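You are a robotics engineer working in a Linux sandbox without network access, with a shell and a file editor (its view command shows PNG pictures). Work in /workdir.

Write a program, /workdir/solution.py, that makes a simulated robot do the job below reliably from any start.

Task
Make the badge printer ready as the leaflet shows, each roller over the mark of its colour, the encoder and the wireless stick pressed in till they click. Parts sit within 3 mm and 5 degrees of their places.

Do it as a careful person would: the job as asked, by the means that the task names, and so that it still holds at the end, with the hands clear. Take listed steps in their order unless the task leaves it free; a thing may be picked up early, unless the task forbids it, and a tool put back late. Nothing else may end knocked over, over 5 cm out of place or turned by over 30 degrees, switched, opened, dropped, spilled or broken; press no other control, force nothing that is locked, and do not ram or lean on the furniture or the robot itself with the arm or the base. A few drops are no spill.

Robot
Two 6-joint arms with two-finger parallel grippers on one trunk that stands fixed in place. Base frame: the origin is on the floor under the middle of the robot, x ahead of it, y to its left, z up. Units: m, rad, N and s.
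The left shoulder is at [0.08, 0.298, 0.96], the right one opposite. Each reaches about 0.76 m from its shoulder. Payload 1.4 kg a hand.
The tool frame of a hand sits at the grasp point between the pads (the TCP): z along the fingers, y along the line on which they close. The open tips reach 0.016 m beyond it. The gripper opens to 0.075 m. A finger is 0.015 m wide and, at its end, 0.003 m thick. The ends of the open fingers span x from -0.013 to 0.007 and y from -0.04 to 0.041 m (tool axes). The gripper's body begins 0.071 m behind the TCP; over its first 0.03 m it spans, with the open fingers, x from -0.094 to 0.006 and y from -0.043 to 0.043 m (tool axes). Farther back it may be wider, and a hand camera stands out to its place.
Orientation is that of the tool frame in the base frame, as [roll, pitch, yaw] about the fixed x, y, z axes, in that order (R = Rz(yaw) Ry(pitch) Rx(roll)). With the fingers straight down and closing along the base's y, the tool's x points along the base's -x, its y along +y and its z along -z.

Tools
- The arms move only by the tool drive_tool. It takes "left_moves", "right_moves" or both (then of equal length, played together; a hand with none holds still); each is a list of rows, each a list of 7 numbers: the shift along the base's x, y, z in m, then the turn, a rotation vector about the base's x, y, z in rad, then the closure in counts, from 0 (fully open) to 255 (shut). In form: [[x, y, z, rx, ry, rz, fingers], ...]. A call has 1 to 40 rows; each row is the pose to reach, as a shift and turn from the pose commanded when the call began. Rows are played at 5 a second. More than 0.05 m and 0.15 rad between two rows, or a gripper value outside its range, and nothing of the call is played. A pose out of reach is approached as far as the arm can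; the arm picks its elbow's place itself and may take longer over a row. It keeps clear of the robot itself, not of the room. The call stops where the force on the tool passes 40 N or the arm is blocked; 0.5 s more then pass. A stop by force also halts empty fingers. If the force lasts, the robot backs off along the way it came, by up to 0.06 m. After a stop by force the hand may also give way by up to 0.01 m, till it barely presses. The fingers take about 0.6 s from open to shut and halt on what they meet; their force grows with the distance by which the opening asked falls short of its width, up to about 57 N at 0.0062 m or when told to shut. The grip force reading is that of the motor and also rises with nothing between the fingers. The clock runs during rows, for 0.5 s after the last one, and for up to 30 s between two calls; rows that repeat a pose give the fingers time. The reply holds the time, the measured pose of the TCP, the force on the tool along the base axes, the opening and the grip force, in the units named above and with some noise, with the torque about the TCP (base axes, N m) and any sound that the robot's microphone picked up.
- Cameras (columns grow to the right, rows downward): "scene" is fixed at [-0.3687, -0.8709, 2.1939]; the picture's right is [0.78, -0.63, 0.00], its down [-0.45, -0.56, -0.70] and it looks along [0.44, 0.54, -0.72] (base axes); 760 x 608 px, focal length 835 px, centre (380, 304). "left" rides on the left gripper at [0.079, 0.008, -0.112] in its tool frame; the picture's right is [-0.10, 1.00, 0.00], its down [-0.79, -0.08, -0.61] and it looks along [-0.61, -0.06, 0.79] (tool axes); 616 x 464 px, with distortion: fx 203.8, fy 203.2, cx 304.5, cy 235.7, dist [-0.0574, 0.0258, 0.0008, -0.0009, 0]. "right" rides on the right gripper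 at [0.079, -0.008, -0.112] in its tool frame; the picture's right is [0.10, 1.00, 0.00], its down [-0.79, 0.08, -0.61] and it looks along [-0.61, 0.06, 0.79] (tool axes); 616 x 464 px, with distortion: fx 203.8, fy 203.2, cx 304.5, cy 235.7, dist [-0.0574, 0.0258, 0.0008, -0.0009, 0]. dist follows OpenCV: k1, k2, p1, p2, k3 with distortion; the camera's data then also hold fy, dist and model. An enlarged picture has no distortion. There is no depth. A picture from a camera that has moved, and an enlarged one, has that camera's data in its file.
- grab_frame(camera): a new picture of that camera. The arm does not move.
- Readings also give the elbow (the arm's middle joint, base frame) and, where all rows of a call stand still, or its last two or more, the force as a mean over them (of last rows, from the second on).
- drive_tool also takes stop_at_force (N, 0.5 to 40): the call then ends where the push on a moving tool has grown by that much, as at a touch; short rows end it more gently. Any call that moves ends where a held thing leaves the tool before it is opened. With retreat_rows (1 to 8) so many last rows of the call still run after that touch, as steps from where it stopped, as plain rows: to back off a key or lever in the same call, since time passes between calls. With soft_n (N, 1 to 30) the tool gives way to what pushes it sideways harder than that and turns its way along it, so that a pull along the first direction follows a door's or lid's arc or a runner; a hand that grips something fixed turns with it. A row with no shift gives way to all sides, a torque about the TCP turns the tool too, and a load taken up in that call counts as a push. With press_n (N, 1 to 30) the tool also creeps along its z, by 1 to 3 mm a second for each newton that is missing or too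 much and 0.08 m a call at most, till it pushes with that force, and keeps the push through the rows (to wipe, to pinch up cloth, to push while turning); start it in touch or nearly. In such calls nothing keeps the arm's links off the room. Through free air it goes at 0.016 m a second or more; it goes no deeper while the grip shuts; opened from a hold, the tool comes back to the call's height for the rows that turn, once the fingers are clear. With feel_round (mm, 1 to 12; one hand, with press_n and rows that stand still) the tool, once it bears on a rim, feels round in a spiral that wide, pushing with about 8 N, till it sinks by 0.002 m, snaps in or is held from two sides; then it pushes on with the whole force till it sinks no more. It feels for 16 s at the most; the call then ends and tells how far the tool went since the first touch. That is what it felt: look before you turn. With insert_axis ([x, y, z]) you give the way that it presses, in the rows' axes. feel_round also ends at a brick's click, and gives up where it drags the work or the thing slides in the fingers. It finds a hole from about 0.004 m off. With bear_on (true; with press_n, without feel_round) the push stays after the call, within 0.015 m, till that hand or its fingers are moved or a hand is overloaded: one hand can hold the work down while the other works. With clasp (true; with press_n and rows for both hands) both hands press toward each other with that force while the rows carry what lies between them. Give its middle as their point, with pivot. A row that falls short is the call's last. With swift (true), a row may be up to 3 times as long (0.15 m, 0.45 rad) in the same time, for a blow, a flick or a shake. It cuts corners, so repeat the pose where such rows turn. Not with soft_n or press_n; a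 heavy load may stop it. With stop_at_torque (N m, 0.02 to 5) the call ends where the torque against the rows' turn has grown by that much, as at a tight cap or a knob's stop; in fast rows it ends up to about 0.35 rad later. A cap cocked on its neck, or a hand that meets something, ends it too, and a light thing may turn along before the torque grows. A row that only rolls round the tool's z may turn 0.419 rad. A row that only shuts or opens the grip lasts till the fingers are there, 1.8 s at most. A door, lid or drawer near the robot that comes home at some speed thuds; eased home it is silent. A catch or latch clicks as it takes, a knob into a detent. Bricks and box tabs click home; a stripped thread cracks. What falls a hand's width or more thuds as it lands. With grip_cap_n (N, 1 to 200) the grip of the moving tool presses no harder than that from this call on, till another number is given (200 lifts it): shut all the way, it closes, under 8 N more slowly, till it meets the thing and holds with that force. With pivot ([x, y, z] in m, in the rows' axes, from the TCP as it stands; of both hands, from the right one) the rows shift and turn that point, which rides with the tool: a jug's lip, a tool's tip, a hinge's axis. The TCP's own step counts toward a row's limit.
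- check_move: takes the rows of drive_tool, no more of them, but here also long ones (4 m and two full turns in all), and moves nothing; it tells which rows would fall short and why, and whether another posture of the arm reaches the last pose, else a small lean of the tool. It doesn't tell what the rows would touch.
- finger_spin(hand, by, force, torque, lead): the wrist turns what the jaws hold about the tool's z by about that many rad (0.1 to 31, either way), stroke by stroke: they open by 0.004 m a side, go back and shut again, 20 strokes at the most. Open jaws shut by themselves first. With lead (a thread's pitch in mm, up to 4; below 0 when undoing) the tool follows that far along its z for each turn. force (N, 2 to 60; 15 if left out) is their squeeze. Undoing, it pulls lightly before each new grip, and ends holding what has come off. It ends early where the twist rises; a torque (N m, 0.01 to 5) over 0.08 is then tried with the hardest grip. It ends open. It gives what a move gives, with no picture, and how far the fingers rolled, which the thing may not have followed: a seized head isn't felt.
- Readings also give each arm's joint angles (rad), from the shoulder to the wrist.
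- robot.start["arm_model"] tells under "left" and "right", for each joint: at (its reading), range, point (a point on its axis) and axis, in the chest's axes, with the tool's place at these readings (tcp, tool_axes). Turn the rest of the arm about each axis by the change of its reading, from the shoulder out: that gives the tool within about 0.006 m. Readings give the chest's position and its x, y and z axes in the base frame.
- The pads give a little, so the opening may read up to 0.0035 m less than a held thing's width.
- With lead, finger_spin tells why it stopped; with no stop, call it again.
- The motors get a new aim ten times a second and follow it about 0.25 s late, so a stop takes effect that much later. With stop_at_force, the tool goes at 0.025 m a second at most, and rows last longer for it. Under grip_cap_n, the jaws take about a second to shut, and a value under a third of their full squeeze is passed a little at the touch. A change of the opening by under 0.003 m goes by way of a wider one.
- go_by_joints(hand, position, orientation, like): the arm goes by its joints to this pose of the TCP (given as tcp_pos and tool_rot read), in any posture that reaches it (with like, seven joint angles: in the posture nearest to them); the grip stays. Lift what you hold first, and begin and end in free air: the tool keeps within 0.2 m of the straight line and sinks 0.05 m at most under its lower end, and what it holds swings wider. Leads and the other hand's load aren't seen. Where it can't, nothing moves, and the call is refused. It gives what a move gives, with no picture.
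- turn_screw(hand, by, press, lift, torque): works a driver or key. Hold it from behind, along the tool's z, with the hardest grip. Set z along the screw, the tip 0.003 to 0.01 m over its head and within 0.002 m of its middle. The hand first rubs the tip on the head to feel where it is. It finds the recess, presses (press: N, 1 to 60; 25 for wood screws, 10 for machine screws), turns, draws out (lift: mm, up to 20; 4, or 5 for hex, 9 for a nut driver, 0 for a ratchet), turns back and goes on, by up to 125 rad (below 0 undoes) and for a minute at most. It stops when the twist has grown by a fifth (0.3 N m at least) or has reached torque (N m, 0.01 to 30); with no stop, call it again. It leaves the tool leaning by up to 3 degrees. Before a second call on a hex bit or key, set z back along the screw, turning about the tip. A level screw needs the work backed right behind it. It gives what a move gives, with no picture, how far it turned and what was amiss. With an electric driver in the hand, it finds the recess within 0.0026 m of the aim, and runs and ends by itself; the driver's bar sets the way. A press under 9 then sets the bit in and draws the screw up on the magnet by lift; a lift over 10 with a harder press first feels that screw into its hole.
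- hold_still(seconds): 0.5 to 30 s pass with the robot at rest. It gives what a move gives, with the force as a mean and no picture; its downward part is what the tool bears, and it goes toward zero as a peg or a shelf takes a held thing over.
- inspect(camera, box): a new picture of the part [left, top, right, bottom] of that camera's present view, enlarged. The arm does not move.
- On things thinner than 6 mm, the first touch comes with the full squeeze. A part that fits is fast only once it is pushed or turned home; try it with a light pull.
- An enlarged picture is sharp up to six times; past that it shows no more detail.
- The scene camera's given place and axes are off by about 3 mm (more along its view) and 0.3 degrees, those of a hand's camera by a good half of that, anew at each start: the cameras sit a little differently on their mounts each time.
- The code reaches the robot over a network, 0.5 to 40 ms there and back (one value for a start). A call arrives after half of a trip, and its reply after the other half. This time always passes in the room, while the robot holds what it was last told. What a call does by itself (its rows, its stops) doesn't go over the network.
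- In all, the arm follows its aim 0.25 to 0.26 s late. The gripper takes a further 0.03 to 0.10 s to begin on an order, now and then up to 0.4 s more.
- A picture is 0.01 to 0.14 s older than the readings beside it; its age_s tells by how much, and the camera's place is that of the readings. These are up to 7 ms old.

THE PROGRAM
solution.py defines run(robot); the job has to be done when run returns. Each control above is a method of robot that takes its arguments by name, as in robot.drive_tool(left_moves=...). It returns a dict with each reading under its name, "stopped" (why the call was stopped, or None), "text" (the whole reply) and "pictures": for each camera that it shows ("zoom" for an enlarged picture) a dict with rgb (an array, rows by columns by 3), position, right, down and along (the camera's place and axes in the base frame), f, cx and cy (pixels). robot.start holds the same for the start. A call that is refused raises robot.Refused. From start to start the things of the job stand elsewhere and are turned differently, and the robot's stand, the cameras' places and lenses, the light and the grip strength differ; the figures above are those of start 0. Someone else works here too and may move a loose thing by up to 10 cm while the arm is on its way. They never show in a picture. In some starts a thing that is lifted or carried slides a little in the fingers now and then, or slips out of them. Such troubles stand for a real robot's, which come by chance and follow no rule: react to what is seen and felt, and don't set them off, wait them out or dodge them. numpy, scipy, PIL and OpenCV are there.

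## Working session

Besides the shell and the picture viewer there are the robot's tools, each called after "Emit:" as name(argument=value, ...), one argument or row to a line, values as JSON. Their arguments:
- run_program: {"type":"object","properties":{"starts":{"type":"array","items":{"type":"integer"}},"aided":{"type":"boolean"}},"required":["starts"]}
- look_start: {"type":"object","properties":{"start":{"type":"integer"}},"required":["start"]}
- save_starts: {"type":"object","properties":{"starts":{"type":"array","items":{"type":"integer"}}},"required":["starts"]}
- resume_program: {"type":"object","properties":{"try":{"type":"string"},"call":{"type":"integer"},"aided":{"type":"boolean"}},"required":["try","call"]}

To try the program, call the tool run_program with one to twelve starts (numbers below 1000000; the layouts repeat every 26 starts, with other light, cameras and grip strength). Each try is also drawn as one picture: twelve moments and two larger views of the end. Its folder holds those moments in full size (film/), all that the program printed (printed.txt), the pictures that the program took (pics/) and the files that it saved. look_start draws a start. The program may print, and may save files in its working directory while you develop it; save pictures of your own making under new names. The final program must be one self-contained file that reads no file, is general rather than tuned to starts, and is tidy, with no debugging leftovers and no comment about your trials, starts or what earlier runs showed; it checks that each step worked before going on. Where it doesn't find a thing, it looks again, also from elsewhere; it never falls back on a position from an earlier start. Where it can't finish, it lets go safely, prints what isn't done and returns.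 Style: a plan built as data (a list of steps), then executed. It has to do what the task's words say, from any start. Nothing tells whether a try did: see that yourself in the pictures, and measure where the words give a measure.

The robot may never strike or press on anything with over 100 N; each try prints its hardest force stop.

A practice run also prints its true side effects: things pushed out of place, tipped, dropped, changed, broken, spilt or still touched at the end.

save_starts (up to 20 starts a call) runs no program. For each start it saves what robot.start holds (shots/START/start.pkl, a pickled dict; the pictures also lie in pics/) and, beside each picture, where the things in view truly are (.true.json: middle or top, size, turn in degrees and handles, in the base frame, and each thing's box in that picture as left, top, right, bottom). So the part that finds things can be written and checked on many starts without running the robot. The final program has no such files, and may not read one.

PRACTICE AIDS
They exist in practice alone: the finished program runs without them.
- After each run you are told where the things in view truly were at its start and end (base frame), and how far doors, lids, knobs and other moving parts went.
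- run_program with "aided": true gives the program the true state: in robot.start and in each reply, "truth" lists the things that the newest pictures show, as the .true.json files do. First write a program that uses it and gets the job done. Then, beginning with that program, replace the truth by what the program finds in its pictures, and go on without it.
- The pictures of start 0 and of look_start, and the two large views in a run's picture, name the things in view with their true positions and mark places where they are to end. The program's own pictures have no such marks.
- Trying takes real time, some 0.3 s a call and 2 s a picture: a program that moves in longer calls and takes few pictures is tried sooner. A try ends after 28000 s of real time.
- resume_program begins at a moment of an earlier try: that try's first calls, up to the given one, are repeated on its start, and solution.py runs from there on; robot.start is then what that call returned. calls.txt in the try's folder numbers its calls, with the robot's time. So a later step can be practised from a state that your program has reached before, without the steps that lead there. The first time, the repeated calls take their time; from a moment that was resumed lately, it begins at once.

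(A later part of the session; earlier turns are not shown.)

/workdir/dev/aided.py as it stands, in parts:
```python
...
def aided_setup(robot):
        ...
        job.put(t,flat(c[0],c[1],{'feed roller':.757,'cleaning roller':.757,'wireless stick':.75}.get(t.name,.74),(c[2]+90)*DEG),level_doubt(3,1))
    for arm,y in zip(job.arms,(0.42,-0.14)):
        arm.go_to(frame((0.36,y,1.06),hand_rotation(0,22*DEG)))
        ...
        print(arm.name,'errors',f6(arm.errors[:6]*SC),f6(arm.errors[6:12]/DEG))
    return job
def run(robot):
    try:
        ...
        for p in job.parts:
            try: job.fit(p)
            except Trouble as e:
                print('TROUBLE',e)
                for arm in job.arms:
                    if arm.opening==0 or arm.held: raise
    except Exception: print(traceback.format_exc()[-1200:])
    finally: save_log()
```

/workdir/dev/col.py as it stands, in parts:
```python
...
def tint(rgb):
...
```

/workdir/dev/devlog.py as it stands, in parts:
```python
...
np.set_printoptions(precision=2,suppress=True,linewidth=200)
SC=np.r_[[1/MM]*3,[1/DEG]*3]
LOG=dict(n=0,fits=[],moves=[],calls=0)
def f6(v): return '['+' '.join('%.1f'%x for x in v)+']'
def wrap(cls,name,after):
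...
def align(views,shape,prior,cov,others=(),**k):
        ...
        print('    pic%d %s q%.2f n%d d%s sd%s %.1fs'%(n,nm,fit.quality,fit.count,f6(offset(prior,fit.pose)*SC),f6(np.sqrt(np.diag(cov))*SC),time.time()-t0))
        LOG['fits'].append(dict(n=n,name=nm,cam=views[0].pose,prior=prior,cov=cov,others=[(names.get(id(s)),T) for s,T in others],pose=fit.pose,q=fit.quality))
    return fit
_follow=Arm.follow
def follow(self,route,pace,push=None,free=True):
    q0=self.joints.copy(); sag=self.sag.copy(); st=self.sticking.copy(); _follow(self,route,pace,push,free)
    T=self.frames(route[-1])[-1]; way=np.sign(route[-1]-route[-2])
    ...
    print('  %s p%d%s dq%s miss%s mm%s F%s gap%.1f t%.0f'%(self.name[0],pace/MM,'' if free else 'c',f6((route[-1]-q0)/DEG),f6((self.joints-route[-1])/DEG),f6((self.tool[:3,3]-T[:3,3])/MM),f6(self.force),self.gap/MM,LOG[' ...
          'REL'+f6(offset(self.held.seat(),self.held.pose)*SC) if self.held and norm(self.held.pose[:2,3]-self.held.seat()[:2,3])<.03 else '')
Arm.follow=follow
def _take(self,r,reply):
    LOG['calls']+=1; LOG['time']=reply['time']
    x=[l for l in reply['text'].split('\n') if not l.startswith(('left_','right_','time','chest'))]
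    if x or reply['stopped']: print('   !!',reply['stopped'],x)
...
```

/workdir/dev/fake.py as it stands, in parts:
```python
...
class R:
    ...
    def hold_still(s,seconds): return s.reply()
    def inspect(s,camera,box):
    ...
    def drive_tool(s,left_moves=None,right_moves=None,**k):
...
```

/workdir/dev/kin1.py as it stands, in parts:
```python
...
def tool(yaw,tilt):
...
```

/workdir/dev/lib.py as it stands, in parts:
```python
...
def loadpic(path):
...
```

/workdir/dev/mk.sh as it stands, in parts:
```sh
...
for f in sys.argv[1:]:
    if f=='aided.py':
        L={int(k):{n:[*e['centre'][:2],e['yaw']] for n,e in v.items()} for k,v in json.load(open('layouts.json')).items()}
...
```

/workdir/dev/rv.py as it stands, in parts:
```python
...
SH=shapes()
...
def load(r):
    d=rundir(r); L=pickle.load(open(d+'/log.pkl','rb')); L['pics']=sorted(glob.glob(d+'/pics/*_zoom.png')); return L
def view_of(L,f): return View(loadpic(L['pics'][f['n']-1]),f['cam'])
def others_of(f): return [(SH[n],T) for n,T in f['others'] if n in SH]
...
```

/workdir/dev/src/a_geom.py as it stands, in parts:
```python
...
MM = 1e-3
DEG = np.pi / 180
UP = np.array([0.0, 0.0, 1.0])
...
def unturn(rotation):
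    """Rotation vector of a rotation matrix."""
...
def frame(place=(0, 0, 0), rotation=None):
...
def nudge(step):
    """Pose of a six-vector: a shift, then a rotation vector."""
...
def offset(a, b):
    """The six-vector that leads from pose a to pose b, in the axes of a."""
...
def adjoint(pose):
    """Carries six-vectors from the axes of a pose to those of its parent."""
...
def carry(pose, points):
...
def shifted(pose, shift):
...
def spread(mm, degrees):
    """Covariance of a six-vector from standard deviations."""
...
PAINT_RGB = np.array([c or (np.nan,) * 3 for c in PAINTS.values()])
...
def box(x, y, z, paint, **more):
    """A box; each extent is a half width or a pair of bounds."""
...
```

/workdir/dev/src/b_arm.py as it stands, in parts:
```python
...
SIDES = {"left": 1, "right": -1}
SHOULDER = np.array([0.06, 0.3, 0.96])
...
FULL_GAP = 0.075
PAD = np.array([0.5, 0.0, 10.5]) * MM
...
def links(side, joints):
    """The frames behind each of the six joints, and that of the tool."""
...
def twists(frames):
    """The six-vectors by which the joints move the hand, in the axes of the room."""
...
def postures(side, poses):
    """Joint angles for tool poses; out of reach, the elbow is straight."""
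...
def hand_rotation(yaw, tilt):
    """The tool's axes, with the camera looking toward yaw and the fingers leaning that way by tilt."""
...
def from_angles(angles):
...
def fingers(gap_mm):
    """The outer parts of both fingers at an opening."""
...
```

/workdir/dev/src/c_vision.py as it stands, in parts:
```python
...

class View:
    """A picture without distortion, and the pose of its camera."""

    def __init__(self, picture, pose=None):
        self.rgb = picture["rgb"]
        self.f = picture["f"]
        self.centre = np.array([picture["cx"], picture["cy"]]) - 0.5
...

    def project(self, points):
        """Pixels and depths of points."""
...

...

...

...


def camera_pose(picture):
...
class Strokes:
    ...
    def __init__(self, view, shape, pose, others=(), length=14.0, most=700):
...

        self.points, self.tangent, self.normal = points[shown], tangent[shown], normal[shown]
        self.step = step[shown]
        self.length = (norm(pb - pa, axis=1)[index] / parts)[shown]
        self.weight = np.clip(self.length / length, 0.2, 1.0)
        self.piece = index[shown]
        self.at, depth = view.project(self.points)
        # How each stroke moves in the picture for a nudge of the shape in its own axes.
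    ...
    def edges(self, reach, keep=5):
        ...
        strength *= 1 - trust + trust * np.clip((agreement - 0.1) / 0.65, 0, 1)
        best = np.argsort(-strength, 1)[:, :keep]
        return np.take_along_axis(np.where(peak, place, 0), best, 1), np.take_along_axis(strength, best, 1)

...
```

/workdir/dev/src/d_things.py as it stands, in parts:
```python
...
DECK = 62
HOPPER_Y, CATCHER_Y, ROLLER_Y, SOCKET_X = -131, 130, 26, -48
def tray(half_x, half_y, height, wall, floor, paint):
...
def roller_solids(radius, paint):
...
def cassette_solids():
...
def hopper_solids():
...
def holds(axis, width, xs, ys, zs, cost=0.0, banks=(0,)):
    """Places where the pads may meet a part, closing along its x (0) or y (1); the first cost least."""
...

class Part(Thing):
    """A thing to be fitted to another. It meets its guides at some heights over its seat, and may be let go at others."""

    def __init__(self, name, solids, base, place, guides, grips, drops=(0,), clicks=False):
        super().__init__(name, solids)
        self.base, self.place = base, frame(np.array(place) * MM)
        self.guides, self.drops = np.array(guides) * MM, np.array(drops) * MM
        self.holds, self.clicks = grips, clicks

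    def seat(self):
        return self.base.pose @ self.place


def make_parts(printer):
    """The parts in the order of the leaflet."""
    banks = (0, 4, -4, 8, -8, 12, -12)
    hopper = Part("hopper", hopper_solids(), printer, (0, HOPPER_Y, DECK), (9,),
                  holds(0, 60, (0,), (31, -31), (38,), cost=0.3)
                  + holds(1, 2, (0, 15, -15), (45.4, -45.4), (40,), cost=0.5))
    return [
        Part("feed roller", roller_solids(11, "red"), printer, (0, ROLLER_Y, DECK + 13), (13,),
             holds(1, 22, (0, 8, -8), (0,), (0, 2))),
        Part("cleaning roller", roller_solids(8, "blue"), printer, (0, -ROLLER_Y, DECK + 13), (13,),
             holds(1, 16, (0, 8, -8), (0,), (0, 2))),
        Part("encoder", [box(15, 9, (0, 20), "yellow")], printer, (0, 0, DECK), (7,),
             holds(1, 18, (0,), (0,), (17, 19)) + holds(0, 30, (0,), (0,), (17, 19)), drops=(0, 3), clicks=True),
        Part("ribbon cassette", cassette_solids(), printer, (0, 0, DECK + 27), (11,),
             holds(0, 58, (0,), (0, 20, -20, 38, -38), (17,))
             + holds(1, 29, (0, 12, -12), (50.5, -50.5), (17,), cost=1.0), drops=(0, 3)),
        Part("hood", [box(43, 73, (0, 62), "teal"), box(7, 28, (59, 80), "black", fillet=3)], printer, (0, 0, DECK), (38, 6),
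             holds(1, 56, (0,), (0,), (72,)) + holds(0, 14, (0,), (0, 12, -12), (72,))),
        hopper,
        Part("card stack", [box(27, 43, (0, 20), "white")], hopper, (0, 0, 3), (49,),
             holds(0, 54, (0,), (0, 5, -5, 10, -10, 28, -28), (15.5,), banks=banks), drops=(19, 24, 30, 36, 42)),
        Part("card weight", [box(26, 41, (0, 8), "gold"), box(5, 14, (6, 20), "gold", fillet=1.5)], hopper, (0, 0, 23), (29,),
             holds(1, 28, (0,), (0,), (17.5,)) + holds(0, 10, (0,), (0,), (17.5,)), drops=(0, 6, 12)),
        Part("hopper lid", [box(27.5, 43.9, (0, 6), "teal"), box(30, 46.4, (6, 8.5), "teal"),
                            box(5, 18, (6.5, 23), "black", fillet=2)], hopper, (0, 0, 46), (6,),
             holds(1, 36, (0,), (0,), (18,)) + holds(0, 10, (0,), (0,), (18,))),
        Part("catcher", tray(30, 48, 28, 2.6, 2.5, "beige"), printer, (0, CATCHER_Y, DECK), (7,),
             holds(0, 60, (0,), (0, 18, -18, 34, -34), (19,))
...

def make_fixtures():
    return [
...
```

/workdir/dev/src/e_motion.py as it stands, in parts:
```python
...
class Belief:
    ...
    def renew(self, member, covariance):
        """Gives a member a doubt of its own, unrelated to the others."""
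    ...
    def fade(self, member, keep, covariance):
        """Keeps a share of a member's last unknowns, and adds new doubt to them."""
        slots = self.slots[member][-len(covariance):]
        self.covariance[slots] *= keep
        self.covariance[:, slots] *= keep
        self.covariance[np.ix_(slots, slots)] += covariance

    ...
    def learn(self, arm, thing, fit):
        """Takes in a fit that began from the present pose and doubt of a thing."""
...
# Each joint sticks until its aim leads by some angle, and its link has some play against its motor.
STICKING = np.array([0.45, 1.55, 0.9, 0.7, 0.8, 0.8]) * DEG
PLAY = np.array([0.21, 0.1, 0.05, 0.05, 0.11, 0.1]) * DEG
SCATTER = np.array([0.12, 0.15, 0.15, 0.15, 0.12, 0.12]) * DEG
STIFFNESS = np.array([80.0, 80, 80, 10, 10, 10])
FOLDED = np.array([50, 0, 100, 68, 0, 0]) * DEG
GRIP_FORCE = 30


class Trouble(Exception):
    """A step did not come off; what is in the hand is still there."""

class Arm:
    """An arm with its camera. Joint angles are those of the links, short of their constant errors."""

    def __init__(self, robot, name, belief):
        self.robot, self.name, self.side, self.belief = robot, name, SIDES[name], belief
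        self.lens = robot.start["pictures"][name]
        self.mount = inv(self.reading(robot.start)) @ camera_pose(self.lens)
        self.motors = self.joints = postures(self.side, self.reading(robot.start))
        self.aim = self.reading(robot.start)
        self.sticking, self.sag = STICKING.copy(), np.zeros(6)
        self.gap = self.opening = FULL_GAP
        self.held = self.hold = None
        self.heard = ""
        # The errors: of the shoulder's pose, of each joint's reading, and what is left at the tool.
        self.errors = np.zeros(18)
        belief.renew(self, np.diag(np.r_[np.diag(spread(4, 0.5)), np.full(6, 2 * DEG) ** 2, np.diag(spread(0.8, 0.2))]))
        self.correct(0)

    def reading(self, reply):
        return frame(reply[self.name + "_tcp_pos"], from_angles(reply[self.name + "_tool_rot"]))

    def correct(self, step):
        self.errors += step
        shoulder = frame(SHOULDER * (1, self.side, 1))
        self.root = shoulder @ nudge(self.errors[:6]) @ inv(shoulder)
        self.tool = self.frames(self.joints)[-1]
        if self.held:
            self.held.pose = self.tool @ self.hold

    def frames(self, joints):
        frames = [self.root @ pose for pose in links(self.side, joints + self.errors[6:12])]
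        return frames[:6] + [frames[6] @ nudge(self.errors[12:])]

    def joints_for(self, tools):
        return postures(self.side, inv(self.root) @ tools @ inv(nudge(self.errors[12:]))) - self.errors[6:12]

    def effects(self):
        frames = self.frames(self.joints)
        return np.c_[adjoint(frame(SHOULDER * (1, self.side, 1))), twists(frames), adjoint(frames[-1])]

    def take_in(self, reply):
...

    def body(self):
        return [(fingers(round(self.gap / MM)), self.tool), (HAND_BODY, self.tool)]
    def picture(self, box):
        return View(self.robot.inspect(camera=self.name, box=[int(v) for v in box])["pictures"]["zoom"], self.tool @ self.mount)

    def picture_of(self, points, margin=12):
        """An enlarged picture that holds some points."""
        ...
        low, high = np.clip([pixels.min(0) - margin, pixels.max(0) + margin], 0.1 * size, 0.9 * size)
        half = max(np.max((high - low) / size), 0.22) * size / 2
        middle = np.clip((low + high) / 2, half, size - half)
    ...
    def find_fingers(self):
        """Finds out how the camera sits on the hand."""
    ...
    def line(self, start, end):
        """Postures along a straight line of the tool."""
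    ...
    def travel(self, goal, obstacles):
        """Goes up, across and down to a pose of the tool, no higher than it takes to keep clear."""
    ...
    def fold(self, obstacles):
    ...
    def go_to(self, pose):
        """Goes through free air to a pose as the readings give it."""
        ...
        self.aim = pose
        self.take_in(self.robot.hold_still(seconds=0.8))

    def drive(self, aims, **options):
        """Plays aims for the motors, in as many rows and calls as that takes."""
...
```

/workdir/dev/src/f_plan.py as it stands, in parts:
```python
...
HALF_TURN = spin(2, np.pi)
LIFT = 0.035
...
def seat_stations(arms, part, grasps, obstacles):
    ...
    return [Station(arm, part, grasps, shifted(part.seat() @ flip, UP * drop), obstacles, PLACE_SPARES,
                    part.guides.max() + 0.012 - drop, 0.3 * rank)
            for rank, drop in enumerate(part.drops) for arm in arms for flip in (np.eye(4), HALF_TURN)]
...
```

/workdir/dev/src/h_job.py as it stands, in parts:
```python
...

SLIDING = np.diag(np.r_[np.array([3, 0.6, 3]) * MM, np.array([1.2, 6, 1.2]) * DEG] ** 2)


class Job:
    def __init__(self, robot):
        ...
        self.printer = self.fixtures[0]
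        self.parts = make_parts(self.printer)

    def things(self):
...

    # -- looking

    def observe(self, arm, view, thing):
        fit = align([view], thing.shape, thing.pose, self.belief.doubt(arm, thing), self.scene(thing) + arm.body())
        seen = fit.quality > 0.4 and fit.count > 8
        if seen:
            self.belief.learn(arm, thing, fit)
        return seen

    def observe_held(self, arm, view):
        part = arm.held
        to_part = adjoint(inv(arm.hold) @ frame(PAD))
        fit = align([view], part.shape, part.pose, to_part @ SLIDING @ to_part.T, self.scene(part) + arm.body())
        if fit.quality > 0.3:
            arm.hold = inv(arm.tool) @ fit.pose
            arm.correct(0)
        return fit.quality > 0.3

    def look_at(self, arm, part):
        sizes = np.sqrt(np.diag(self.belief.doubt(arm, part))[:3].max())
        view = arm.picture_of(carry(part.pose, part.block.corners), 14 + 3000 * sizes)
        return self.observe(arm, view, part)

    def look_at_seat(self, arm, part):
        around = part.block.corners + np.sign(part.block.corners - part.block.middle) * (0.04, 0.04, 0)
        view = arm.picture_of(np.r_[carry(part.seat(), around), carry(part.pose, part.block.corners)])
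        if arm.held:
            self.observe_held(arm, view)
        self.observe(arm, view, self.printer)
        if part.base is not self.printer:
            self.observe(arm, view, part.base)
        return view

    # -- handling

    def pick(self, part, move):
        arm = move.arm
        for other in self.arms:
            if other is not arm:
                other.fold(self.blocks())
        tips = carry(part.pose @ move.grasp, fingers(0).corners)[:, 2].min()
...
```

```bash
cd /workdir/dev; python - <<'E'
import re
p='src/c_vision.py'; s=open(p).read()
s=s.replace('''class View:
    """A picture without distortion, and the pose of its camera."""

    def __init__(self, picture, pose=None):
        self.rgb = picture["rgb"]
''','''def tint(colours):
    """The hue and saturation of colours, whatever their brightness."""
    logs = np.log(colours + np.float32(6))
    return logs - logs.mean(-1, keepdims=True)


PAINT_TINTS = np.nan_to_num(tint(PAINT_RGB * 110))


def likeness(tints, paints):
    """How well tints suit paints, from 0 to 1; gloss and shade may weaken a tint."""
    wanted = PAINT_TINTS[paints]
    size = norm(wanted, axis=-1)
    share = np.clip(np.sum(tints * wanted, -1) / (size ** 2 + 1e-6), 0.5, 1.25)
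    return np.exp(-0.5 * np.sum((tints - share[..., None] * wanted) ** 2, -1) / (0.11 + 0.06 * size) ** 2)


def table_tint(rgb):
    """The commonest tint in the brighter half of a picture."""
    colours = cv2.blur(rgb, (5, 5))[::6, ::6].reshape(-1, 3).astype(np.float32)
    tints = tint(colours[colours.sum(1) >= np.median(colours.sum(1))])
    best = np.median(tints, 0)
    for width in (0.1, 0.05, 0.03):
        best = np.average(tints, 0, np.exp(-0.5 * np.sum((tints - best) ** 2, 1) / width ** 2) + 1e-9)
    return best


class View:
    """A picture without distortion, the pose of its camera, and the tint that grey has in it."""

    def __init__(self, picture, pose=None, grey=None):
        self.rgb = picture["rgb"]
        self.grey = table_tint(self.rgb) if grey is None else grey
''')
s=s.replace('''        self.step = step[shown]
''','''        self.step = step[shown]
        self.paints, self.known = paint[1:, shown], np.isfinite(distance[1:, shown])
''')
s=s.replace('''        best = np.argsort(-strength, 1)[:, :keep]
''','''        tints = tint(profile) - self.view.grey
        for side, paints, known in zip((tints[:, 4:], tints[:, :-4]), self.paints, self.known):
            strength[known] *= 0.15 + 0.85 * likeness(side[known], paints[known, None])
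        best = np.argsort(-strength, 1)[:, :keep]
''')
s=s.replace("        self.piece = index[shown]\n","")
open(p,'w').write(s)

p='src/e_motion.py'; s=open(p).read()
s=s.replace('''        self.covariance[slots] *= keep
        self.covariance[:, slots] *= keep
''','''        self.covariance[slots] *= np.reshape(keep, (-1, 1))
        self.covariance[:, slots] *= keep
''')
s=s.replace("STICKING = np.array([0.45, 1.55, 0.9, 0.7, 0.8, 0.8]) * DEG","STICKING = np.array([0.48, 1.55, 0.95, 0.75, 0.85, 0.9]) * DEG")
a=s.index('class Arm:'); b=s.index('    def body(self)')
s=s[:a]+'''class Arm:
    """An arm with its camera. Joint angles are those of the links, short of their constant errors."""

    def __init__(self, robot, name, belief):
        self.robot, self.name, self.side, self.belief = robot, name, SIDES[name], belief
        self.shoulder = frame(SHOULDER * (1, self.side, 1))
        self.aim = self.reading(robot.start)
        self.motors = postures(self.side, self.aim)
        self.lens, self.grey = robot.start["pictures"][name], None
        self.mount = inv(self.aim) @ camera_pose(self.lens)
        self.sticking, self.sag = STICKING.copy(), np.zeros(6)
        self.gap = self.opening = FULL_GAP
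        self.held = self.hold = None
        self.heard = ""
        # Six errors each: the shoulder's pose, the joints' zeros, what is left at the tool, the links' play.
        self.errors = np.zeros(24)
        belief.renew(self, np.diag(np.r_[np.diag(spread(4, 0.5)), np.full(6, 2 * DEG) ** 2, np.diag(LEFT_OVER), PLAY ** 2]))
        self.correct(0)

    def reading(self, reply):
        return frame(reply[self.name + "_tcp_pos"], from_angles(reply[self.name + "_tool_rot"]))

    def correct(self, step):
        self.errors += step
        self.root = self.shoulder @ nudge(self.errors[:6]) @ inv(self.shoulder)
        self.joints = self.motors + self.errors[18:]
        self.tool = self.frames(self.joints)[-1]
        if self.held:
            self.held.pose = self.tool @ self.hold

    def frames(self, joints):
        frames = [self.root @ pose for pose in links(self.side, joints + self.errors[6:12])]
        return frames[:6] + [frames[6] @ nudge(self.errors[12:18])]

    def joints_for(self, tools):
        return postures(self.side, inv(self.root) @ tools @ inv(nudge(self.errors[12:18]))) - self.errors[6:12]

    def effects(self):
        frames = self.frames(self.joints)
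        return np.c_[adjoint(self.shoulder), twists(frames), adjoint(frames[-1]), twists(frames)]

    def take_in(self, reply, passed=(), brisk=False):
        """Follows the readings, after the motors have passed some angles.

        A link trails its motor in a slow move and runs ahead of it at the end of a brisk one.
        The further the arm has gone, the less is known about its small errors."""
        path = np.array([self.motors, *passed, postures(self.side, self.reading(reply))])
        play, keep, doubt = self.errors[18:], np.ones(6), np.zeros(6)
        for step in np.diff(path, axis=0):
            moved, thrown = np.abs(step) > 0.05 * DEG, brisk & (np.abs(step) > 0.6 * DEG)
            taken_up = moved & ((play - step) * np.sign(step) < -PLAY)
            play = np.where(thrown, np.sign(step) * 0.6 * PLAY, np.where(taken_up, -np.sign(step) * PLAY, play - moved * step))
            keep = keep * ~(thrown | taken_up)
            doubt = np.where(thrown, 0.55, np.where(moved, 0.3, doubt))
        new = 1 - np.exp(-norm(path[-1] - path[0]) / (30 * DEG))
        self.errors[12:] = np.r_[self.errors[12:18] * np.sqrt(1 - new), play]
        self.belief.fade(self, np.r_[np.full(6, np.sqrt(1 - new)), keep],
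                         np.diag(np.r_[new * np.diag(LEFT_OVER), (doubt * PLAY) ** 2]))
        self.motors, self.gap = path[-1], max(reply[self.name + "_finger_gap"], 0.0)
        self.force = np.array(reply.get(self.name + "_mean force", reply[self.name + "_wrist_force"]))
        self.heard += reply["text"]
        self.correct(0)

    # -- seeing

'''+s[b:]
s=s.replace('''        return View(self.robot.inspect(camera=self.name, box=[int(v) for v in box])["pictures"]["zoom"], self.tool @ self.mount)
''','''        picture = self.robot.inspect(camera=self.name, box=[int(v) for v in box])["pictures"]["zoom"]
        return View(picture, self.tool @ self.mount, self.grey)
''')
s=s.replace("0.22) * size / 2","0.18) * size / 2")
s=s.replace("GRIP_FORCE = 30\n","LEFT_OVER = spread(0.9, 0.22)\nGRIP_FORCE = 30\n")
s=s.replace("self.take_in(self.robot.hold_still(seconds=0.8))","self.take_in(self.robot.hold_still(seconds=0.8), brisk=True)")
a=s.index('    def drive(self'); 
s=s[:a]+'''    def drive(self, aims, passed=(), brisk=False, **options):
        """Plays aims for the motors, in as many rows and calls as that takes."""
        poses = [self.aim]
        for pose in links(self.side, np.array(aims))[-1]:
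            start, way = poses[-1], offset(poses[-1], pose)
            count = int(max(norm(way[:3]) / 0.045, norm(way[3:]) / 0.12)) + 1
            poses += [start @ nudge(way * k / count) for k in range(1, count)] + [pose]
        closure = int(round(255 * (1 - self.opening / FULL_GAP)))
        poses = poses[1:]
        while poses:
            rows = np.array([[*(pose[:3, 3] - self.aim[:3, 3]), *unturn(pose[:3, :3] @ self.aim[:3, :3].T)] for pose in poses[:40]])
            rows = rows[np.maximum.accumulate(norm(rows[:, 3:], axis=1)) < 2.0]
            reply = self.robot.drive_tool(**{self.name + "_moves": [row + [closure] for row in rows.tolist()]}, **options)
            if reply["stopped"]:
                self.aim = self.reading(reply)
                self.take_in(reply, brisk=True)
                raise Trouble("the arm was stopped: " + reply["stopped"])
            self.aim, poses = poses[len(rows) - 1], poses[len(rows):]
        self.take_in(reply, passed, brisk)

    def bearing(self, joints, force):
        """The lead of the aim with which the hand's load, or else its pads, can push with some force."""
        frames = self.frames(joints)
        point = carry(frames[-1] @ self.hold, self.held.shape.middle) if self.held else carry(frames[-1], PAD)
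        return twists(frames).T @ np.r_[force, np.cross(point, force)] / STIFFNESS

    def follow(self, route, pace, push=None, free=True, urge=0.0):
        """Goes along postures at some metres a row, leading each joint by its friction, and relaxes there."""
        places = links(self.side, route)[-1][:, :3, 3]
        lengths = np.maximum(norm(np.diff(places, axis=0), axis=1), 0.25 * norm(np.diff(route, axis=0), axis=1))
        marks = np.r_[0, np.cumsum(lengths + 1e-9)]
        count = int(marks[-1] / pace + 2 + 2 * (marks[-1] > 2 * pace))
        speeds = np.minimum(np.minimum(np.arange(1, count + 1) / 2, np.arange(count, 0, -1) ** 1.5 / 6), 1)
        path = np.array([np.interp(np.cumsum(speeds) / speeds.sum() * marks[-1], marks, joint) for joint in route.T]).T
        ways = directions(np.diff(path, axis=0, prepend=[self.joints]))
        motors, aims = [self.motors], []
        for joints, way in zip(path, ways):
            motors.append(np.where(way, joints + way * PLAY, motors[-1]))
            reach = norm((links(self.side, joints)[-1] - self.shoulder)[:2, 3])
            rest = motors[-1] + self.sag - (0, 0.6 * DEG * reach, 0, 0, 0, 0)
            if self.held:
                rest = rest + self.bearing(joints, UP * self.held.weight)
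            aims.append(rest + way * (self.sticking * (1, 0.3 + 1.72 * reach, 1, 1, 1, 1) + urge))
        aims += aims[-1:] * 2
        if push is not None:
            aims += [aims[-1] + share * self.bearing(path[-1], push) for share in (0.3, 0.6, 0.85, 1, 1, 1, 0.5)]
        turns = [angles for angles, before, after in zip(motors[1:], ways, ways[1:]) if np.any(before != after)]
        self.drive(aims + [rest], turns, pace > 0.015)
        short = np.clip((motors[-1] - self.motors) * ways[-1], -0.6 * DEG, 0.6 * DEG)
        if free:
            needed = short + urge * np.abs(ways[-1])
            self.sag = np.clip(self.sag + 0.2 * needed * ways[-1], -0.6 * DEG, 0.6 * DEG)
            self.sticking = np.clip(self.sticking + 0.12 * needed * (pace < 0.015), 0.6 * STICKING, 1.5 * STICKING)
        return short

    def glide(self, goal, pace=0.008, **more):
        self.follow(self.line(self.tool, goal), pace, **more)

    def settle(self, goal, focus, limits, tries=4):
        """Brings a frame on the tool to within some limits of a pose, moving as few joints as will do."""
        urge = np.zeros(6)
        for _ in range(tries):
            miss = offset(self.tool @ focus, goal) / limits
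            effects = adjoint(inv(self.tool @ focus)) @ twists(self.frames(self.joints)) / limits[:, None]
            options = []
            for chosen in product((0, 1), repeat=6):
                used = effects * chosen
                step = np.linalg.solve(used.T @ used + np.eye(6) / (4 * DEG) ** 2, used.T @ miss)
                if np.all(np.abs(step[np.flatnonzero(chosen)]) > LEAST_STEP):
                    options.append((np.sum((miss - used @ step) ** 2) + np.sum((used * SCATTER) ** 2), step))
            step = min(options, key=lambda option: option[0])[1]
            if norm(miss) < 1 or not step.any():
                break
            urge += 0.5 * self.follow(np.array([self.joints, self.joints + step]), 0.005, urge=urge)

    def set_fingers(self, opening):
        self.opening = opening
        self.drive([postures(self.side, self.aim)] * (3 if opening else 7), grip_cap_n=GRIP_FORCE)
'''
s=s.replace('''class Trouble(Exception)''','''def directions(steps):
    """The way that each joint goes in each step; a run too short to be made counts as standing still."""
    runs = np.cumsum(np.diff(steps >= 0, axis=0, prepend=True), axis=0)
    totals = np.array([np.bincount(run, step)[run] for run, step in zip(runs.T, steps.T)]).T
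    return np.sign(totals) * (np.abs(totals) > LEAST_STEP)


class Trouble(Exception)''')
s=s.replace("STIFFNESS = np.array([80.0, 80, 80, 10, 10, 10])","LEAST_STEP = 0.07 * DEG\nSTIFFNESS = np.array([80.0, 80, 80, 11, 11, 11])")
s=s.replace("SCATTER = np.array([0.12, 0.15, 0.15, 0.15, 0.12, 0.12]) * DEG","SCATTER = np.array([0.1, 0.15, 0.2, 0.12, 0.1, 0.12]) * DEG")
open(p,'w').write(s)

p='src/d_things.py'; s=open(p).read()
a=s.index('class Part(Thing):'); b=s.index('def make_fixtures')
s=s[:a]+'''class Part(Thing):
    """A thing to be fitted to another, and its weight (N).

    It meets its guides at some height over its seat, which catch it from some distance,
    and it may be let go at some heights."""

    def __init__(self, name, solids, weight, base, place, guide, catch, grips, drops=(0,), clicks=False):
        super().__init__(name, solids)
        self.weight, self.base, self.place = weight, base, frame(np.array(place) * MM)
        self.guide, self.catch, self.drops = guide * MM, catch * MM, np.array(drops) * MM
        self.holds, self.clicks = grips, clicks

    def seat(self):
        return self.base.pose @ self.place


def make_parts(printer):
    """The parts in the order of the leaflet."""
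    banks = (0, 4, -4, 8, -8, 12, -12)
    hopper = Part("hopper", hopper_solids(), 0.8, printer, (0, HOPPER_Y, DECK), 9, 2.2,
                  holds(0, 60, (0,), (31, -31), (38,), cost=0.3)
                  + holds(1, 2, (0, 15, -15), (45.4, -45.4), (40,), cost=0.5))
    return [
        Part("feed roller", roller_solids(11, "red"), 0.3, printer, (0, ROLLER_Y, DECK + 13), 13, 2.4,
             holds(1, 22, (0, 8, -8), (0,), (0, 2))),
        Part("cleaning roller", roller_solids(8, "blue"), 0.2, printer, (0, -ROLLER_Y, DECK + 13), 13, 2.4,
             holds(1, 16, (0, 8, -8), (0,), (0, 2))),
        Part("encoder", [box(15, 9, (0, 20), "yellow")], 0.1, printer, (0, 0, DECK), 7, 1.3,
             holds(1, 18, (0,), (0,), (17, 19)) + holds(0, 30, (0,), (0,), (17, 19)), drops=(0, 3), clicks=True),
        Part("ribbon cassette", cassette_solids(), 0.8, printer, (0, 0, DECK + 27), 11, 2.2,
             holds(0, 58, (0,), (0, 20, -20, 38, -38), (17,))
             + holds(1, 29, (0, 12, -12), (50.5, -50.5), (17,), cost=1.0), drops=(0, 3)),
        Part("hood", [box(43, 73, (0, 62), "teal"), box(7, 28, (59, 80), "black", fillet=3)], 1.6, printer, (0, 0, DECK), 38, 2.2,
             holds(1, 56, (0,), (0,), (72,)) + holds(0, 14, (0,), (0, 12, -12), (72,))),
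        hopper,
        Part("card stack", [box(27, 43, (0, 20), "white")], 1.2, hopper, (0, 0, 3), 49, 1.1,
             holds(0, 54, (0,), (0, 5, -5, 10, -10, 28, -28), (15.5,), banks=banks), drops=(19, 24, 30, 36, 42)),
        Part("card weight", [box(26, 41, (0, 8), "gold"), box(5, 14, (6, 20), "gold", fillet=1.5)], 2.9, hopper, (0, 0, 23), 29, 1.8,
             holds(1, 28, (0,), (0,), (17.5,)) + holds(0, 10, (0,), (0,), (17.5,)), drops=(0, 6, 12)),
        Part("hopper lid", [box(27.5, 43.9, (0, 6), "teal"), box(30, 46.4, (6, 8.5), "teal"),
                            box(5, 18, (6.5, 23), "black", fillet=2)], 0.5, hopper, (0, 0, 46), 6, 1.1,
             holds(1, 36, (0,), (0,), (18,)) + holds(0, 10, (0,), (0,), (18,))),
        Part("catcher", tray(30, 48, 28, 2.6, 2.5, "beige"), 0.4, printer, (0, CATCHER_Y, DECK), 7, 2.2,
             holds(0, 60, (0,), (0, 18, -18, 34, -34), (19,))
             + holds(1, 2.6, (0, 15, -15), (46.7, -46.7), (19,), cost=0.5)
             + holds(0, 2.6, (28.7, -28.7), (0, 18, -18, 32, -32), (19,), cost=0.5)),
        Part("wireless stick", [box(4.5, 9, (9, 38), "orange", fillet=1), box(2.25, 6, (0, 9), "steel")], 0.1,
             printer, (SOCKET_X, CATCHER_Y, DECK), 9, 1.3,
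             holds(1, 18, (0,), (0,), (28, 33)) + holds(0, 9, (0,), (0,), (28, 33)), clicks=True),
    ]


'''+s[b:]
open(p,'w').write(s)
p='src/f_plan.py'; s=open(p).read(); s=s.replace('part.guides.max()','part.guide'); open(p,'w').write(s)

p='src/h_job.py'; s=open(p).read()
a=s.index('    # -- looking')
s=s[:a]+'''    # -- looking

    def observe(self, arm, view, thing):
        """Takes in what a picture from an arm's present pose tells about a thing."""
        view.pose = arm.tool @ arm.mount
        fit = align([view], thing.shape, thing.pose, self.belief.doubt(arm, thing), self.scene(thing) + arm.body())
        seen = fit.quality > 0.35 and fit.count > 6
        if seen:
            self.belief.learn(arm, thing, fit)
        return seen

    def observe_held(self, arm, view):
        """Measures how a part lies in the fingers; it counts as slid only if that fits clearly better."""
        part, view.pose = arm.held, arm.tool @ arm.mount
        to_part = adjoint(inv(arm.hold) @ frame(PAD))
        firm, slid = (align([view], part.shape, part.pose, to_part @ doubt @ to_part.T, self.scene(part) + arm.body())
                      for doubt in (arm.hold_doubt, SLID))
        fit = slid if slid.quality > firm.quality + 0.08 else firm
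        if fit.quality > 0.3:
            arm.hold, arm.hold_doubt = inv(arm.tool) @ fit.pose, FIRM
            arm.correct(0)
        return fit.quality > 0.3

    def look_at(self, arm, part):
        sizes = np.sqrt(np.diag(self.belief.doubt(arm, part))[:3].max())
        view = arm.picture_of(carry(part.pose, part.block.corners), 14 + 3000 * sizes)
        return self.observe(arm, view, part)

    def look_at_seat(self, arm, part):
        around = part.block.corners + np.sign(part.block.corners - part.block.middle) * (0.03, 0.03, 0)
        view = arm.picture_of(np.r_[carry(part.seat(), around), carry(part.pose, part.block.corners)], 6)
        if arm.held:
            self.observe_held(arm, view)
        for thing in [self.printer] + [other for other in self.fitted if other.shape.high[2] > 0.04]:
            self.observe(arm, view, thing)
        return view

    # -- handling

    def pick(self, part, move):
        arm = move.arm
        for other in self.arms:
            if other is not arm:
                other.fold(self.blocks())
        tips = carry(part.pose @ move.grasp, fingers(0).corners)[:, 2].min()
        clear = carry(part.pose, part.shape.corners)[:, 2].max() - tips + 0.008
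        arm.opening = move.pick_gap
        arm.travel(shifted(part.pose @ move.grasp, UP * (clear + 0.035)), self.blocks())
        pads, fine = frame(PAD), limits(2, 1.2, 1.5, 2, 2)
        if not self.look_at(arm, part):
            raise Trouble("it is not where it was")
        arm.glide(shifted(part.pose @ move.grasp, UP * clear))
        if not self.look_at(arm, part):
            raise Trouble("it is not where it was")
        arm.settle(shifted(part.pose @ move.grasp, UP * clear) @ pads, pads, fine * 2)
        arm.glide(part.pose @ move.grasp)
        arm.settle(part.pose @ move.grasp @ pads, pads, fine)
        arm.set_fingers(0)
        if abs(arm.gap + 0.001 - move.width) > 0.004:
            raise Trouble("the fingers missed it")
        arm.held, arm.hold, arm.hold_doubt = part, inv(move.grasp), JUST_GRIPPED
        arm.glide(shifted(arm.tool, UP * LIFT))

    def line_up(self, arm, part, goal):
        """Brings a part to a pose near its seat, by sight."""
        fine = np.r_[0.45 * part.catch, 0.45 * part.catch, 3 * MM, 2 * DEG, 2 * DEG,
                     np.clip(0.45 * part.catch / norm(part.shape.high[:2]), 0.4 * DEG, 2 * DEG)]
        for _ in range(4):
            self.look_at_seat(arm, part)
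            if norm(offset(part.pose, goal()) / fine) < 1.25:
                break
            arm.settle(goal(), arm.hold, fine)

    def lower(self, arm, part, goal, beyond):
        """Lowers a part in short steps until it is down or goes no further; tells the height that is left."""
        while True:
            way = goal[:3, 3] - part.pose[:3, 3]
            step = min(beyond - way[2], 0.009)
            arm.glide(shifted(arm.tool, np.r_[way[:2], -step]), 0.004, free=False)
            height = part.pose[2, 3] - goal[2, 3]
            if height < 0.0015 or -way[2] - height < 0.0012:
                return height

    def press(self, arm, part):
        arm.heard = ""
        for force in (9, 15, 22, 30):
            arm.glide(shifted(arm.tool, -UP * 0.002), free=False, push=-UP * force)
            if "snap" in arm.heard or "click" in arm.heard:
                return True
        return False

    def insert(self, arm, part, move):
        flip = HALF_TURN if (inv(part.seat()) @ move.target.pose)[0, 0] < 0 else np.eye(4)
        drop = round(move.target.pose[2, 3] - part.seat()[2, 3], 3)

        def goal(height=part.guide + 0.006):
            return shifted(part.seat() @ flip, UP * height)

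        arm.travel(goal(part.guide + 0.025) @ inv(arm.hold), self.blocks(part))
        self.look_at_seat(arm, part)
        for _ in range(4):
            arm.glide(goal() @ inv(arm.hold))
            self.line_up(arm, part, goal)
            self.lower(arm, part, goal(drop), 0.002 * (drop < 0.002))
            self.look_at_seat(arm, part)
            height = part.pose[2, 3] - part.seat()[2, 3]
            if part.clicks and height < part.guide - 0.001:
                return self.press(arm, part)
            if height < min(drop + 0.003, part.guide - 0.002):
                return True
            arm.glide(shifted(arm.tool, UP * (part.guide + 0.004 - height)))
        return False

    def place(self, part, move, seated):
        arm = move.arm
        if seated:
            self.insert(arm, part, move)
            pose = part.seat() @ (HALF_TURN if (inv(part.seat()) @ part.pose)[0, 0] < 0 else np.eye(4))
        else:
            pose = move.target.pose
            arm.travel(shifted(pose, UP * 0.025) @ inv(arm.hold), self.blocks(part))
            self.observe_held(arm, arm.picture_of(carry(part.pose, part.block.corners)))
            arm.glide(shifted(pose, UP * 0.008) @ inv(arm.hold))
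            self.lower(arm, part, pose, 0.003)
        arm.set_fingers(move.place_gap)
        arm.held = None
        self.put(part, pose, spread(1.5, 2) if seated else level_doubt(3, 3))
        arm.glide(shifted(arm.tool, UP * 0.04))
        if seated:
            self.observe(arm, self.look_at_seat(arm, part), part)
            self.fitted.append(part)
        else:
            self.look_at(arm, part)

    def fit(self, part):
        for _ in range(3):
            move = plan_move(part, self.arms, self.things())
            if move is None:
                return False
            seated = norm(move.target.pose[:2, 3] - part.seat()[:2, 3]) < 0.002
            self.pick(part, move)
            self.place(part, move, seated)
            if seated:
                return True
'''
s=s.replace('''SLIDING = np.diag(np.r_[np.array([3, 0.6, 3]) * MM, np.array([1.2, 6, 1.2]) * DEG] ** 2)
''','''def grip_doubt(along, across, pitch, other):
    """The doubt about a part between the pads, in the tool's axes."""
    return np.diag(np.r_[np.array([along, across, along]) * MM, np.array([other, pitch, other]) * DEG] ** 2)


JUST_GRIPPED, FIRM, SLID = grip_doubt(1.5, 0.8, 2, 1.2), grip_doubt(0.3, 0.2, 0.5, 0.3), grip_doubt(4, 0.8, 7, 1.2)
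''')
s=s.replace("        self.parts = make_parts(self.printer)\n","        self.parts, self.fitted = make_parts(self.printer), []\n")
open(p,'w').write(s)

p='devlog.py'; s=open(p).read()
s=s.replace("def follow(self,route,pace,push=None,free=True):","def follow(self,route,pace,push=None,free=True,urge=0.0):").replace("_follow(self,route,pace,push,free)","r=_follow(self,route,pace,push,free,urge)")
s=s.replace("<.03 else '')\n","<.03 else '')\n    return r\n")
s=s.replace("def _take(self,r,reply):","def _take(self,r,reply,*a,**k):").replace("('left_','right_','time','chest')","('left','right','time','chest')")
s=s.replace("cam=views[0].pose,","cam=views[0].pose,grey=views[0].grey,")
s=s.replace("SC=np.r_","_out=open('log.txt','w'); say=print\ndef print(*a): say(*a,file=_out,flush=True)\nSC=np.r_")
s+='''
def _placed(self,r,part,move,seated):
    if seated:
        T=part.seat()@(HALF_TURN if (inv(part.seat())@part.pose)[0,0]<0 else np.eye(4)); d=offset(T,part.pose)*SC; print('DONE',part.name,f6(d))
        if abs(d[:3]).max()>1.6 or abs(d[4:]).max()>2.5: say('off:',part.name,f6(d))
wrap(Job,'place',_placed)
'''
open(p,'w').write(s)
p='aided.py'; s=open(p).read()
a=s.index('    for arm,y in zip(job.arms'); b=s.index('    return job')
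s=s[:a]+'''    LOG['survey']=[]; LOG['layout']=s
    sc=View(robot.start['pictures']['scene']); (u,v),z=sc.project(np.array([0.55,0.1,0.78])); hh=min(max(0.3*sc.f/z,48),300); w=hh*1.25
    u=np.clip(u,w,760-w); v=np.clip(v,hh,608-hh); robot.inspect(camera='scene',box=[int(u-w),int(v-hh),int(u+w),int(v+hh)]); LOG['n']+=1
    for x,z,tilt in ((0.36,1.02,14),(0.49,1.05,35)):
      for arm,y in zip(job.arms,(0.42,-0.14)):
        arm.opening=FULL_GAP if x<.4 else 0
        arm.go_to(frame((x,y,z),hand_rotation(0,tilt*DEG)))
        if x<.4: arm.grey=arm.picture([108,10,508,310]).grey; arm.find_fingers(); arm.set_fingers(0)
        views=[arm.picture(b) for b in ([50,30,350,255],[266,30,566,255])]
        for view in views:
            job.observe(arm,view,job.printer)
            for p in job.parts:
                if view.holds(view.project(p.pose[:3,3])[0],20): job.observe(arm,view,p)
        LOG['survey']+=[dict(n=v.n,arm=arm.name,cam=arm.tool@arm.mount,tool=arm.tool,grey=arm.grey,motors=arm.motors,mount=arm.mount) for v in views]
        print(arm.name,'errors',f6(arm.errors[:6]*SC),f6(arm.errors[6:12]/DEG))
    LOG['poses']={t.name:t.pose for t in job.things()}
'''+s[b:]
s=s.replace("print('TROUBLE',e)","print('TROUBLE',e); say('trouble',p.name,e)").replace("except Exception: print(traceback","except Exception: say(traceback").replace("[-1200:]","[-500:]").replace("if arm.opening==0 or arm.held: raise","if arm.held: raise")
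s=s.replace("            try: job.fit(p)","            try:\n                if not job.fit(p): say('no plan',p.name)")
open(p,'w').write(s)
p='rv.py'; s=open(p).read(); s=s.replace("f['cam'])","f['cam'],f.get('grey'))"); open(p,'w').write(s)
E
./mk.sh devlog.py aided.py;  python fake.py 1; grep -c . /tmp/log.txt; tail -3 /tmp/log.txt
cat > t18.py <<'E'
from rv import *
SC=np.r_[[1/MM]*3,[1/DEG]*3]
L=load('011'); grey=View(loadpic(L['pics'][1])).grey; print(grey)
for f in L['fits']:
    if f['n'] in (5,10,22,30,35,41,51,54,62,63,64,66,87,89,90) and f['name']!='hopper':
        v=view_of(L,f); v.grey=grey; ft=align([v],SH[f['name']],f['prior'],f['cov'],others_of(f))
        print(f['n'],f['name'],'%.2f -> %.2f'%(f['q'],ft.quality),offset(f['pose'],ft.pose)*SC)
E
python t18.py
```

```text
667
    pic111 hopper q0.90 n100 d[0.0 0.0 0.0 0.0 0.0 0.0] sd[0.3 0.2 0.3 0.1 0.1 0.1] 0.0s
    pic111 wireless stick q0.90 n100 d[0.0 0.0 0.0 0.0 0.0 0.0] sd[1.6 1.6 1.5 2.0 2.0 2.0] 0.0s
DONE wireless stick [0.0 -0.0 0.0 0.0 0.0 0.0]
[ 0.08  0.02 -0.1 ]
5 feed roller 0.21 -> 0.04 [-2.98 -1.52  0.52  0.05  0.    0.26]
10 cleaning roller 0.71 -> 0.44 [ 0.04 -0.01 -0.06 -0.   -0.1   0.01]
10 printer 0.66 -> 0.52 [-0. -0.  0.  0.  0.  0.]
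22 encoder 0.68 -> 0.43 [ 0.01 -0.02  0.05  0.02 -0.   -0.04]
22 printer 0.57 -> 0.47 [-0.   -0.01 -0.01 -0.01 -0.    0.01]
30 hood 0.57 -> 0.45 [-0.   -0.01 -0.01  0.02 -0.01  0.  ]
30 printer 0.67 -> 0.48 [-0.02 -0.   -0.01 -0.02  0.    0.01]
35 hood 0.63 -> 0.52 [-0.07  0.02 -0.05  0.06  0.06  0.1 ]
35 printer 0.65 -> 0.44 [ 0.02  0.02 -0.04 -0.02 -0.03 -0.01]
41 printer 0.69 -> 0.49 [ 0.18 -0.09 -0.13 -0.08 -0.06 -0.05]
51 card stack 0.60 -> 0.43 [-0.02  0.02  0.04  0.06 -0.01  0.02]
51 printer 0.52 -> 0.34 [ 0.02  0.01  0.02  0.   -0.01 -0.01]
54 card stack 0.59 -> 0.39 [ 0.02  0.05  0.03  0.08 -0.03 -0.03]
54 printer 0.75 -> 0.48 [-0. -0. -0.  0.  0.  0.]
62 card weight 0.51 -> 0.36 [-0.01 -0.01  0.02  0.03  0.    0.02]
62 printer 0.76 -> 0.56 [ 0.01 -0.01 -0.04 -0.    0.   -0.  ]
63 card weight 0.52 -> 0.26 [ 4.76  0.37 -1.07  0.33  6.3   0.78]
63 printer 0.72 -> 0.50 [ 0.01 -0.   -0.04 -0.01 -0.   -0.  ]
64 card weight 0.46 -> 0.26 [ 1.31  0.   -1.18  0.3  -0.64  0.38]
64 printer 0.76 -> 0.57 [ 0.01 -0.01 -0.03 -0.01  0.   -0.  ]
66 card weight 0.49 -> 0.26 [ 0.07  0.05 -0.05 -0.09 -0.02  0.02]
66 printer 0.77 -> 0.59 [ 0.    0.    0.03  0.01 -0.   -0.  ]
87 wireless stick 0.54 -> 0.17 [-0.02  0.1   0.12  0.13 -0.01 -0.11]
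87 printer 0.55 -> 0.42 [-0.01 -0.04  0.12 -0.03 -0.01 -0.  ]
89 wireless stick 0.40 -> 0.08 [ 0.01 -0.02 -0.04 -0.05 -0.09 -0.1 ]
89 printer 0.57 -> 0.44 [ 0.   -0.02  0.08 -0.02 -0.02 -0.  ]
90 printer 0.59 -> 0.46 [ 0.04 -0.01  0.07 -0.01  0.    0.02]
90 wireless stick 0.85 -> 0.20 [ 0.57  0.04  0.07  0.03 -0.88 -0.01]
```

```bash
cd /workdir; ls; ls dev dev/src; wc -l dev/src/*.py; cat dev/mk.sh
```

```text
dev
pics
runs
shots
solution.py
start0
dev:
aided.py
bundle.py
col.py
devlog.py
exp1.py
exp2.py
exp3.py
exp4.py
fake.py
fr.py
kin0.py
kin1.py
lay.py
layouts.json
lib.py
m1.png
m2.png
mk.sh
models_p.py
models_q.py
mont.py
ov.png
ov.py
ov0.png
ov12.png
ov16.png
ov4.png
ov8.png
rv.py
sim.py
src
t1.py
t10.py
t11.py
t12.py
t13.py
t14.py
t15.py
t16.py
t17.py
t18.py
t2.pkl
t2.py
t3.pkl
t3.py
t4.py
t5.py
t6.py
t7.py
t8.py
t9.py
tri.py

dev/src:
a_geom.py
b_arm.py
c_vision.py
d_things.py
e_motion.py
f_plan.py
h_job.py
  240 dev/src/a_geom.py
  115 dev/src/b_arm.py
  208 dev/src/c_vision.py
  138 dev/src/d_things.py
  297 dev/src/e_motion.py
  144 dev/src/f_plan.py
  188 dev/src/h_job.py
 1330 total
#!/bin/bash
# usage: mk.sh extra.py...
cd /workdir/dev
python - "$@" <<'P'
import sys,glob,json
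s=''.join(open(f).read() for f in sorted(glob.glob('src/*.py')))
for f in sys.argv[1:]:
    if f=='aided.py':
        L={int(k):{n:[*e['centre'][:2],e['yaw']] for n,e in v.items()} for k,v in json.load(open('layouts.json')).items()}
        L[4].update({'badge printer':[.58,.13,-90],'stick stand':L[4]['wireless stick']}); L[8]['badge printer']=[.53,.18,-90]
        s+='\nLAY='+repr(L)+'\n'
    s+='\n'+open(f).read()
open('../solution.py','w').write(s); compile(s,'s','exec')
P
```

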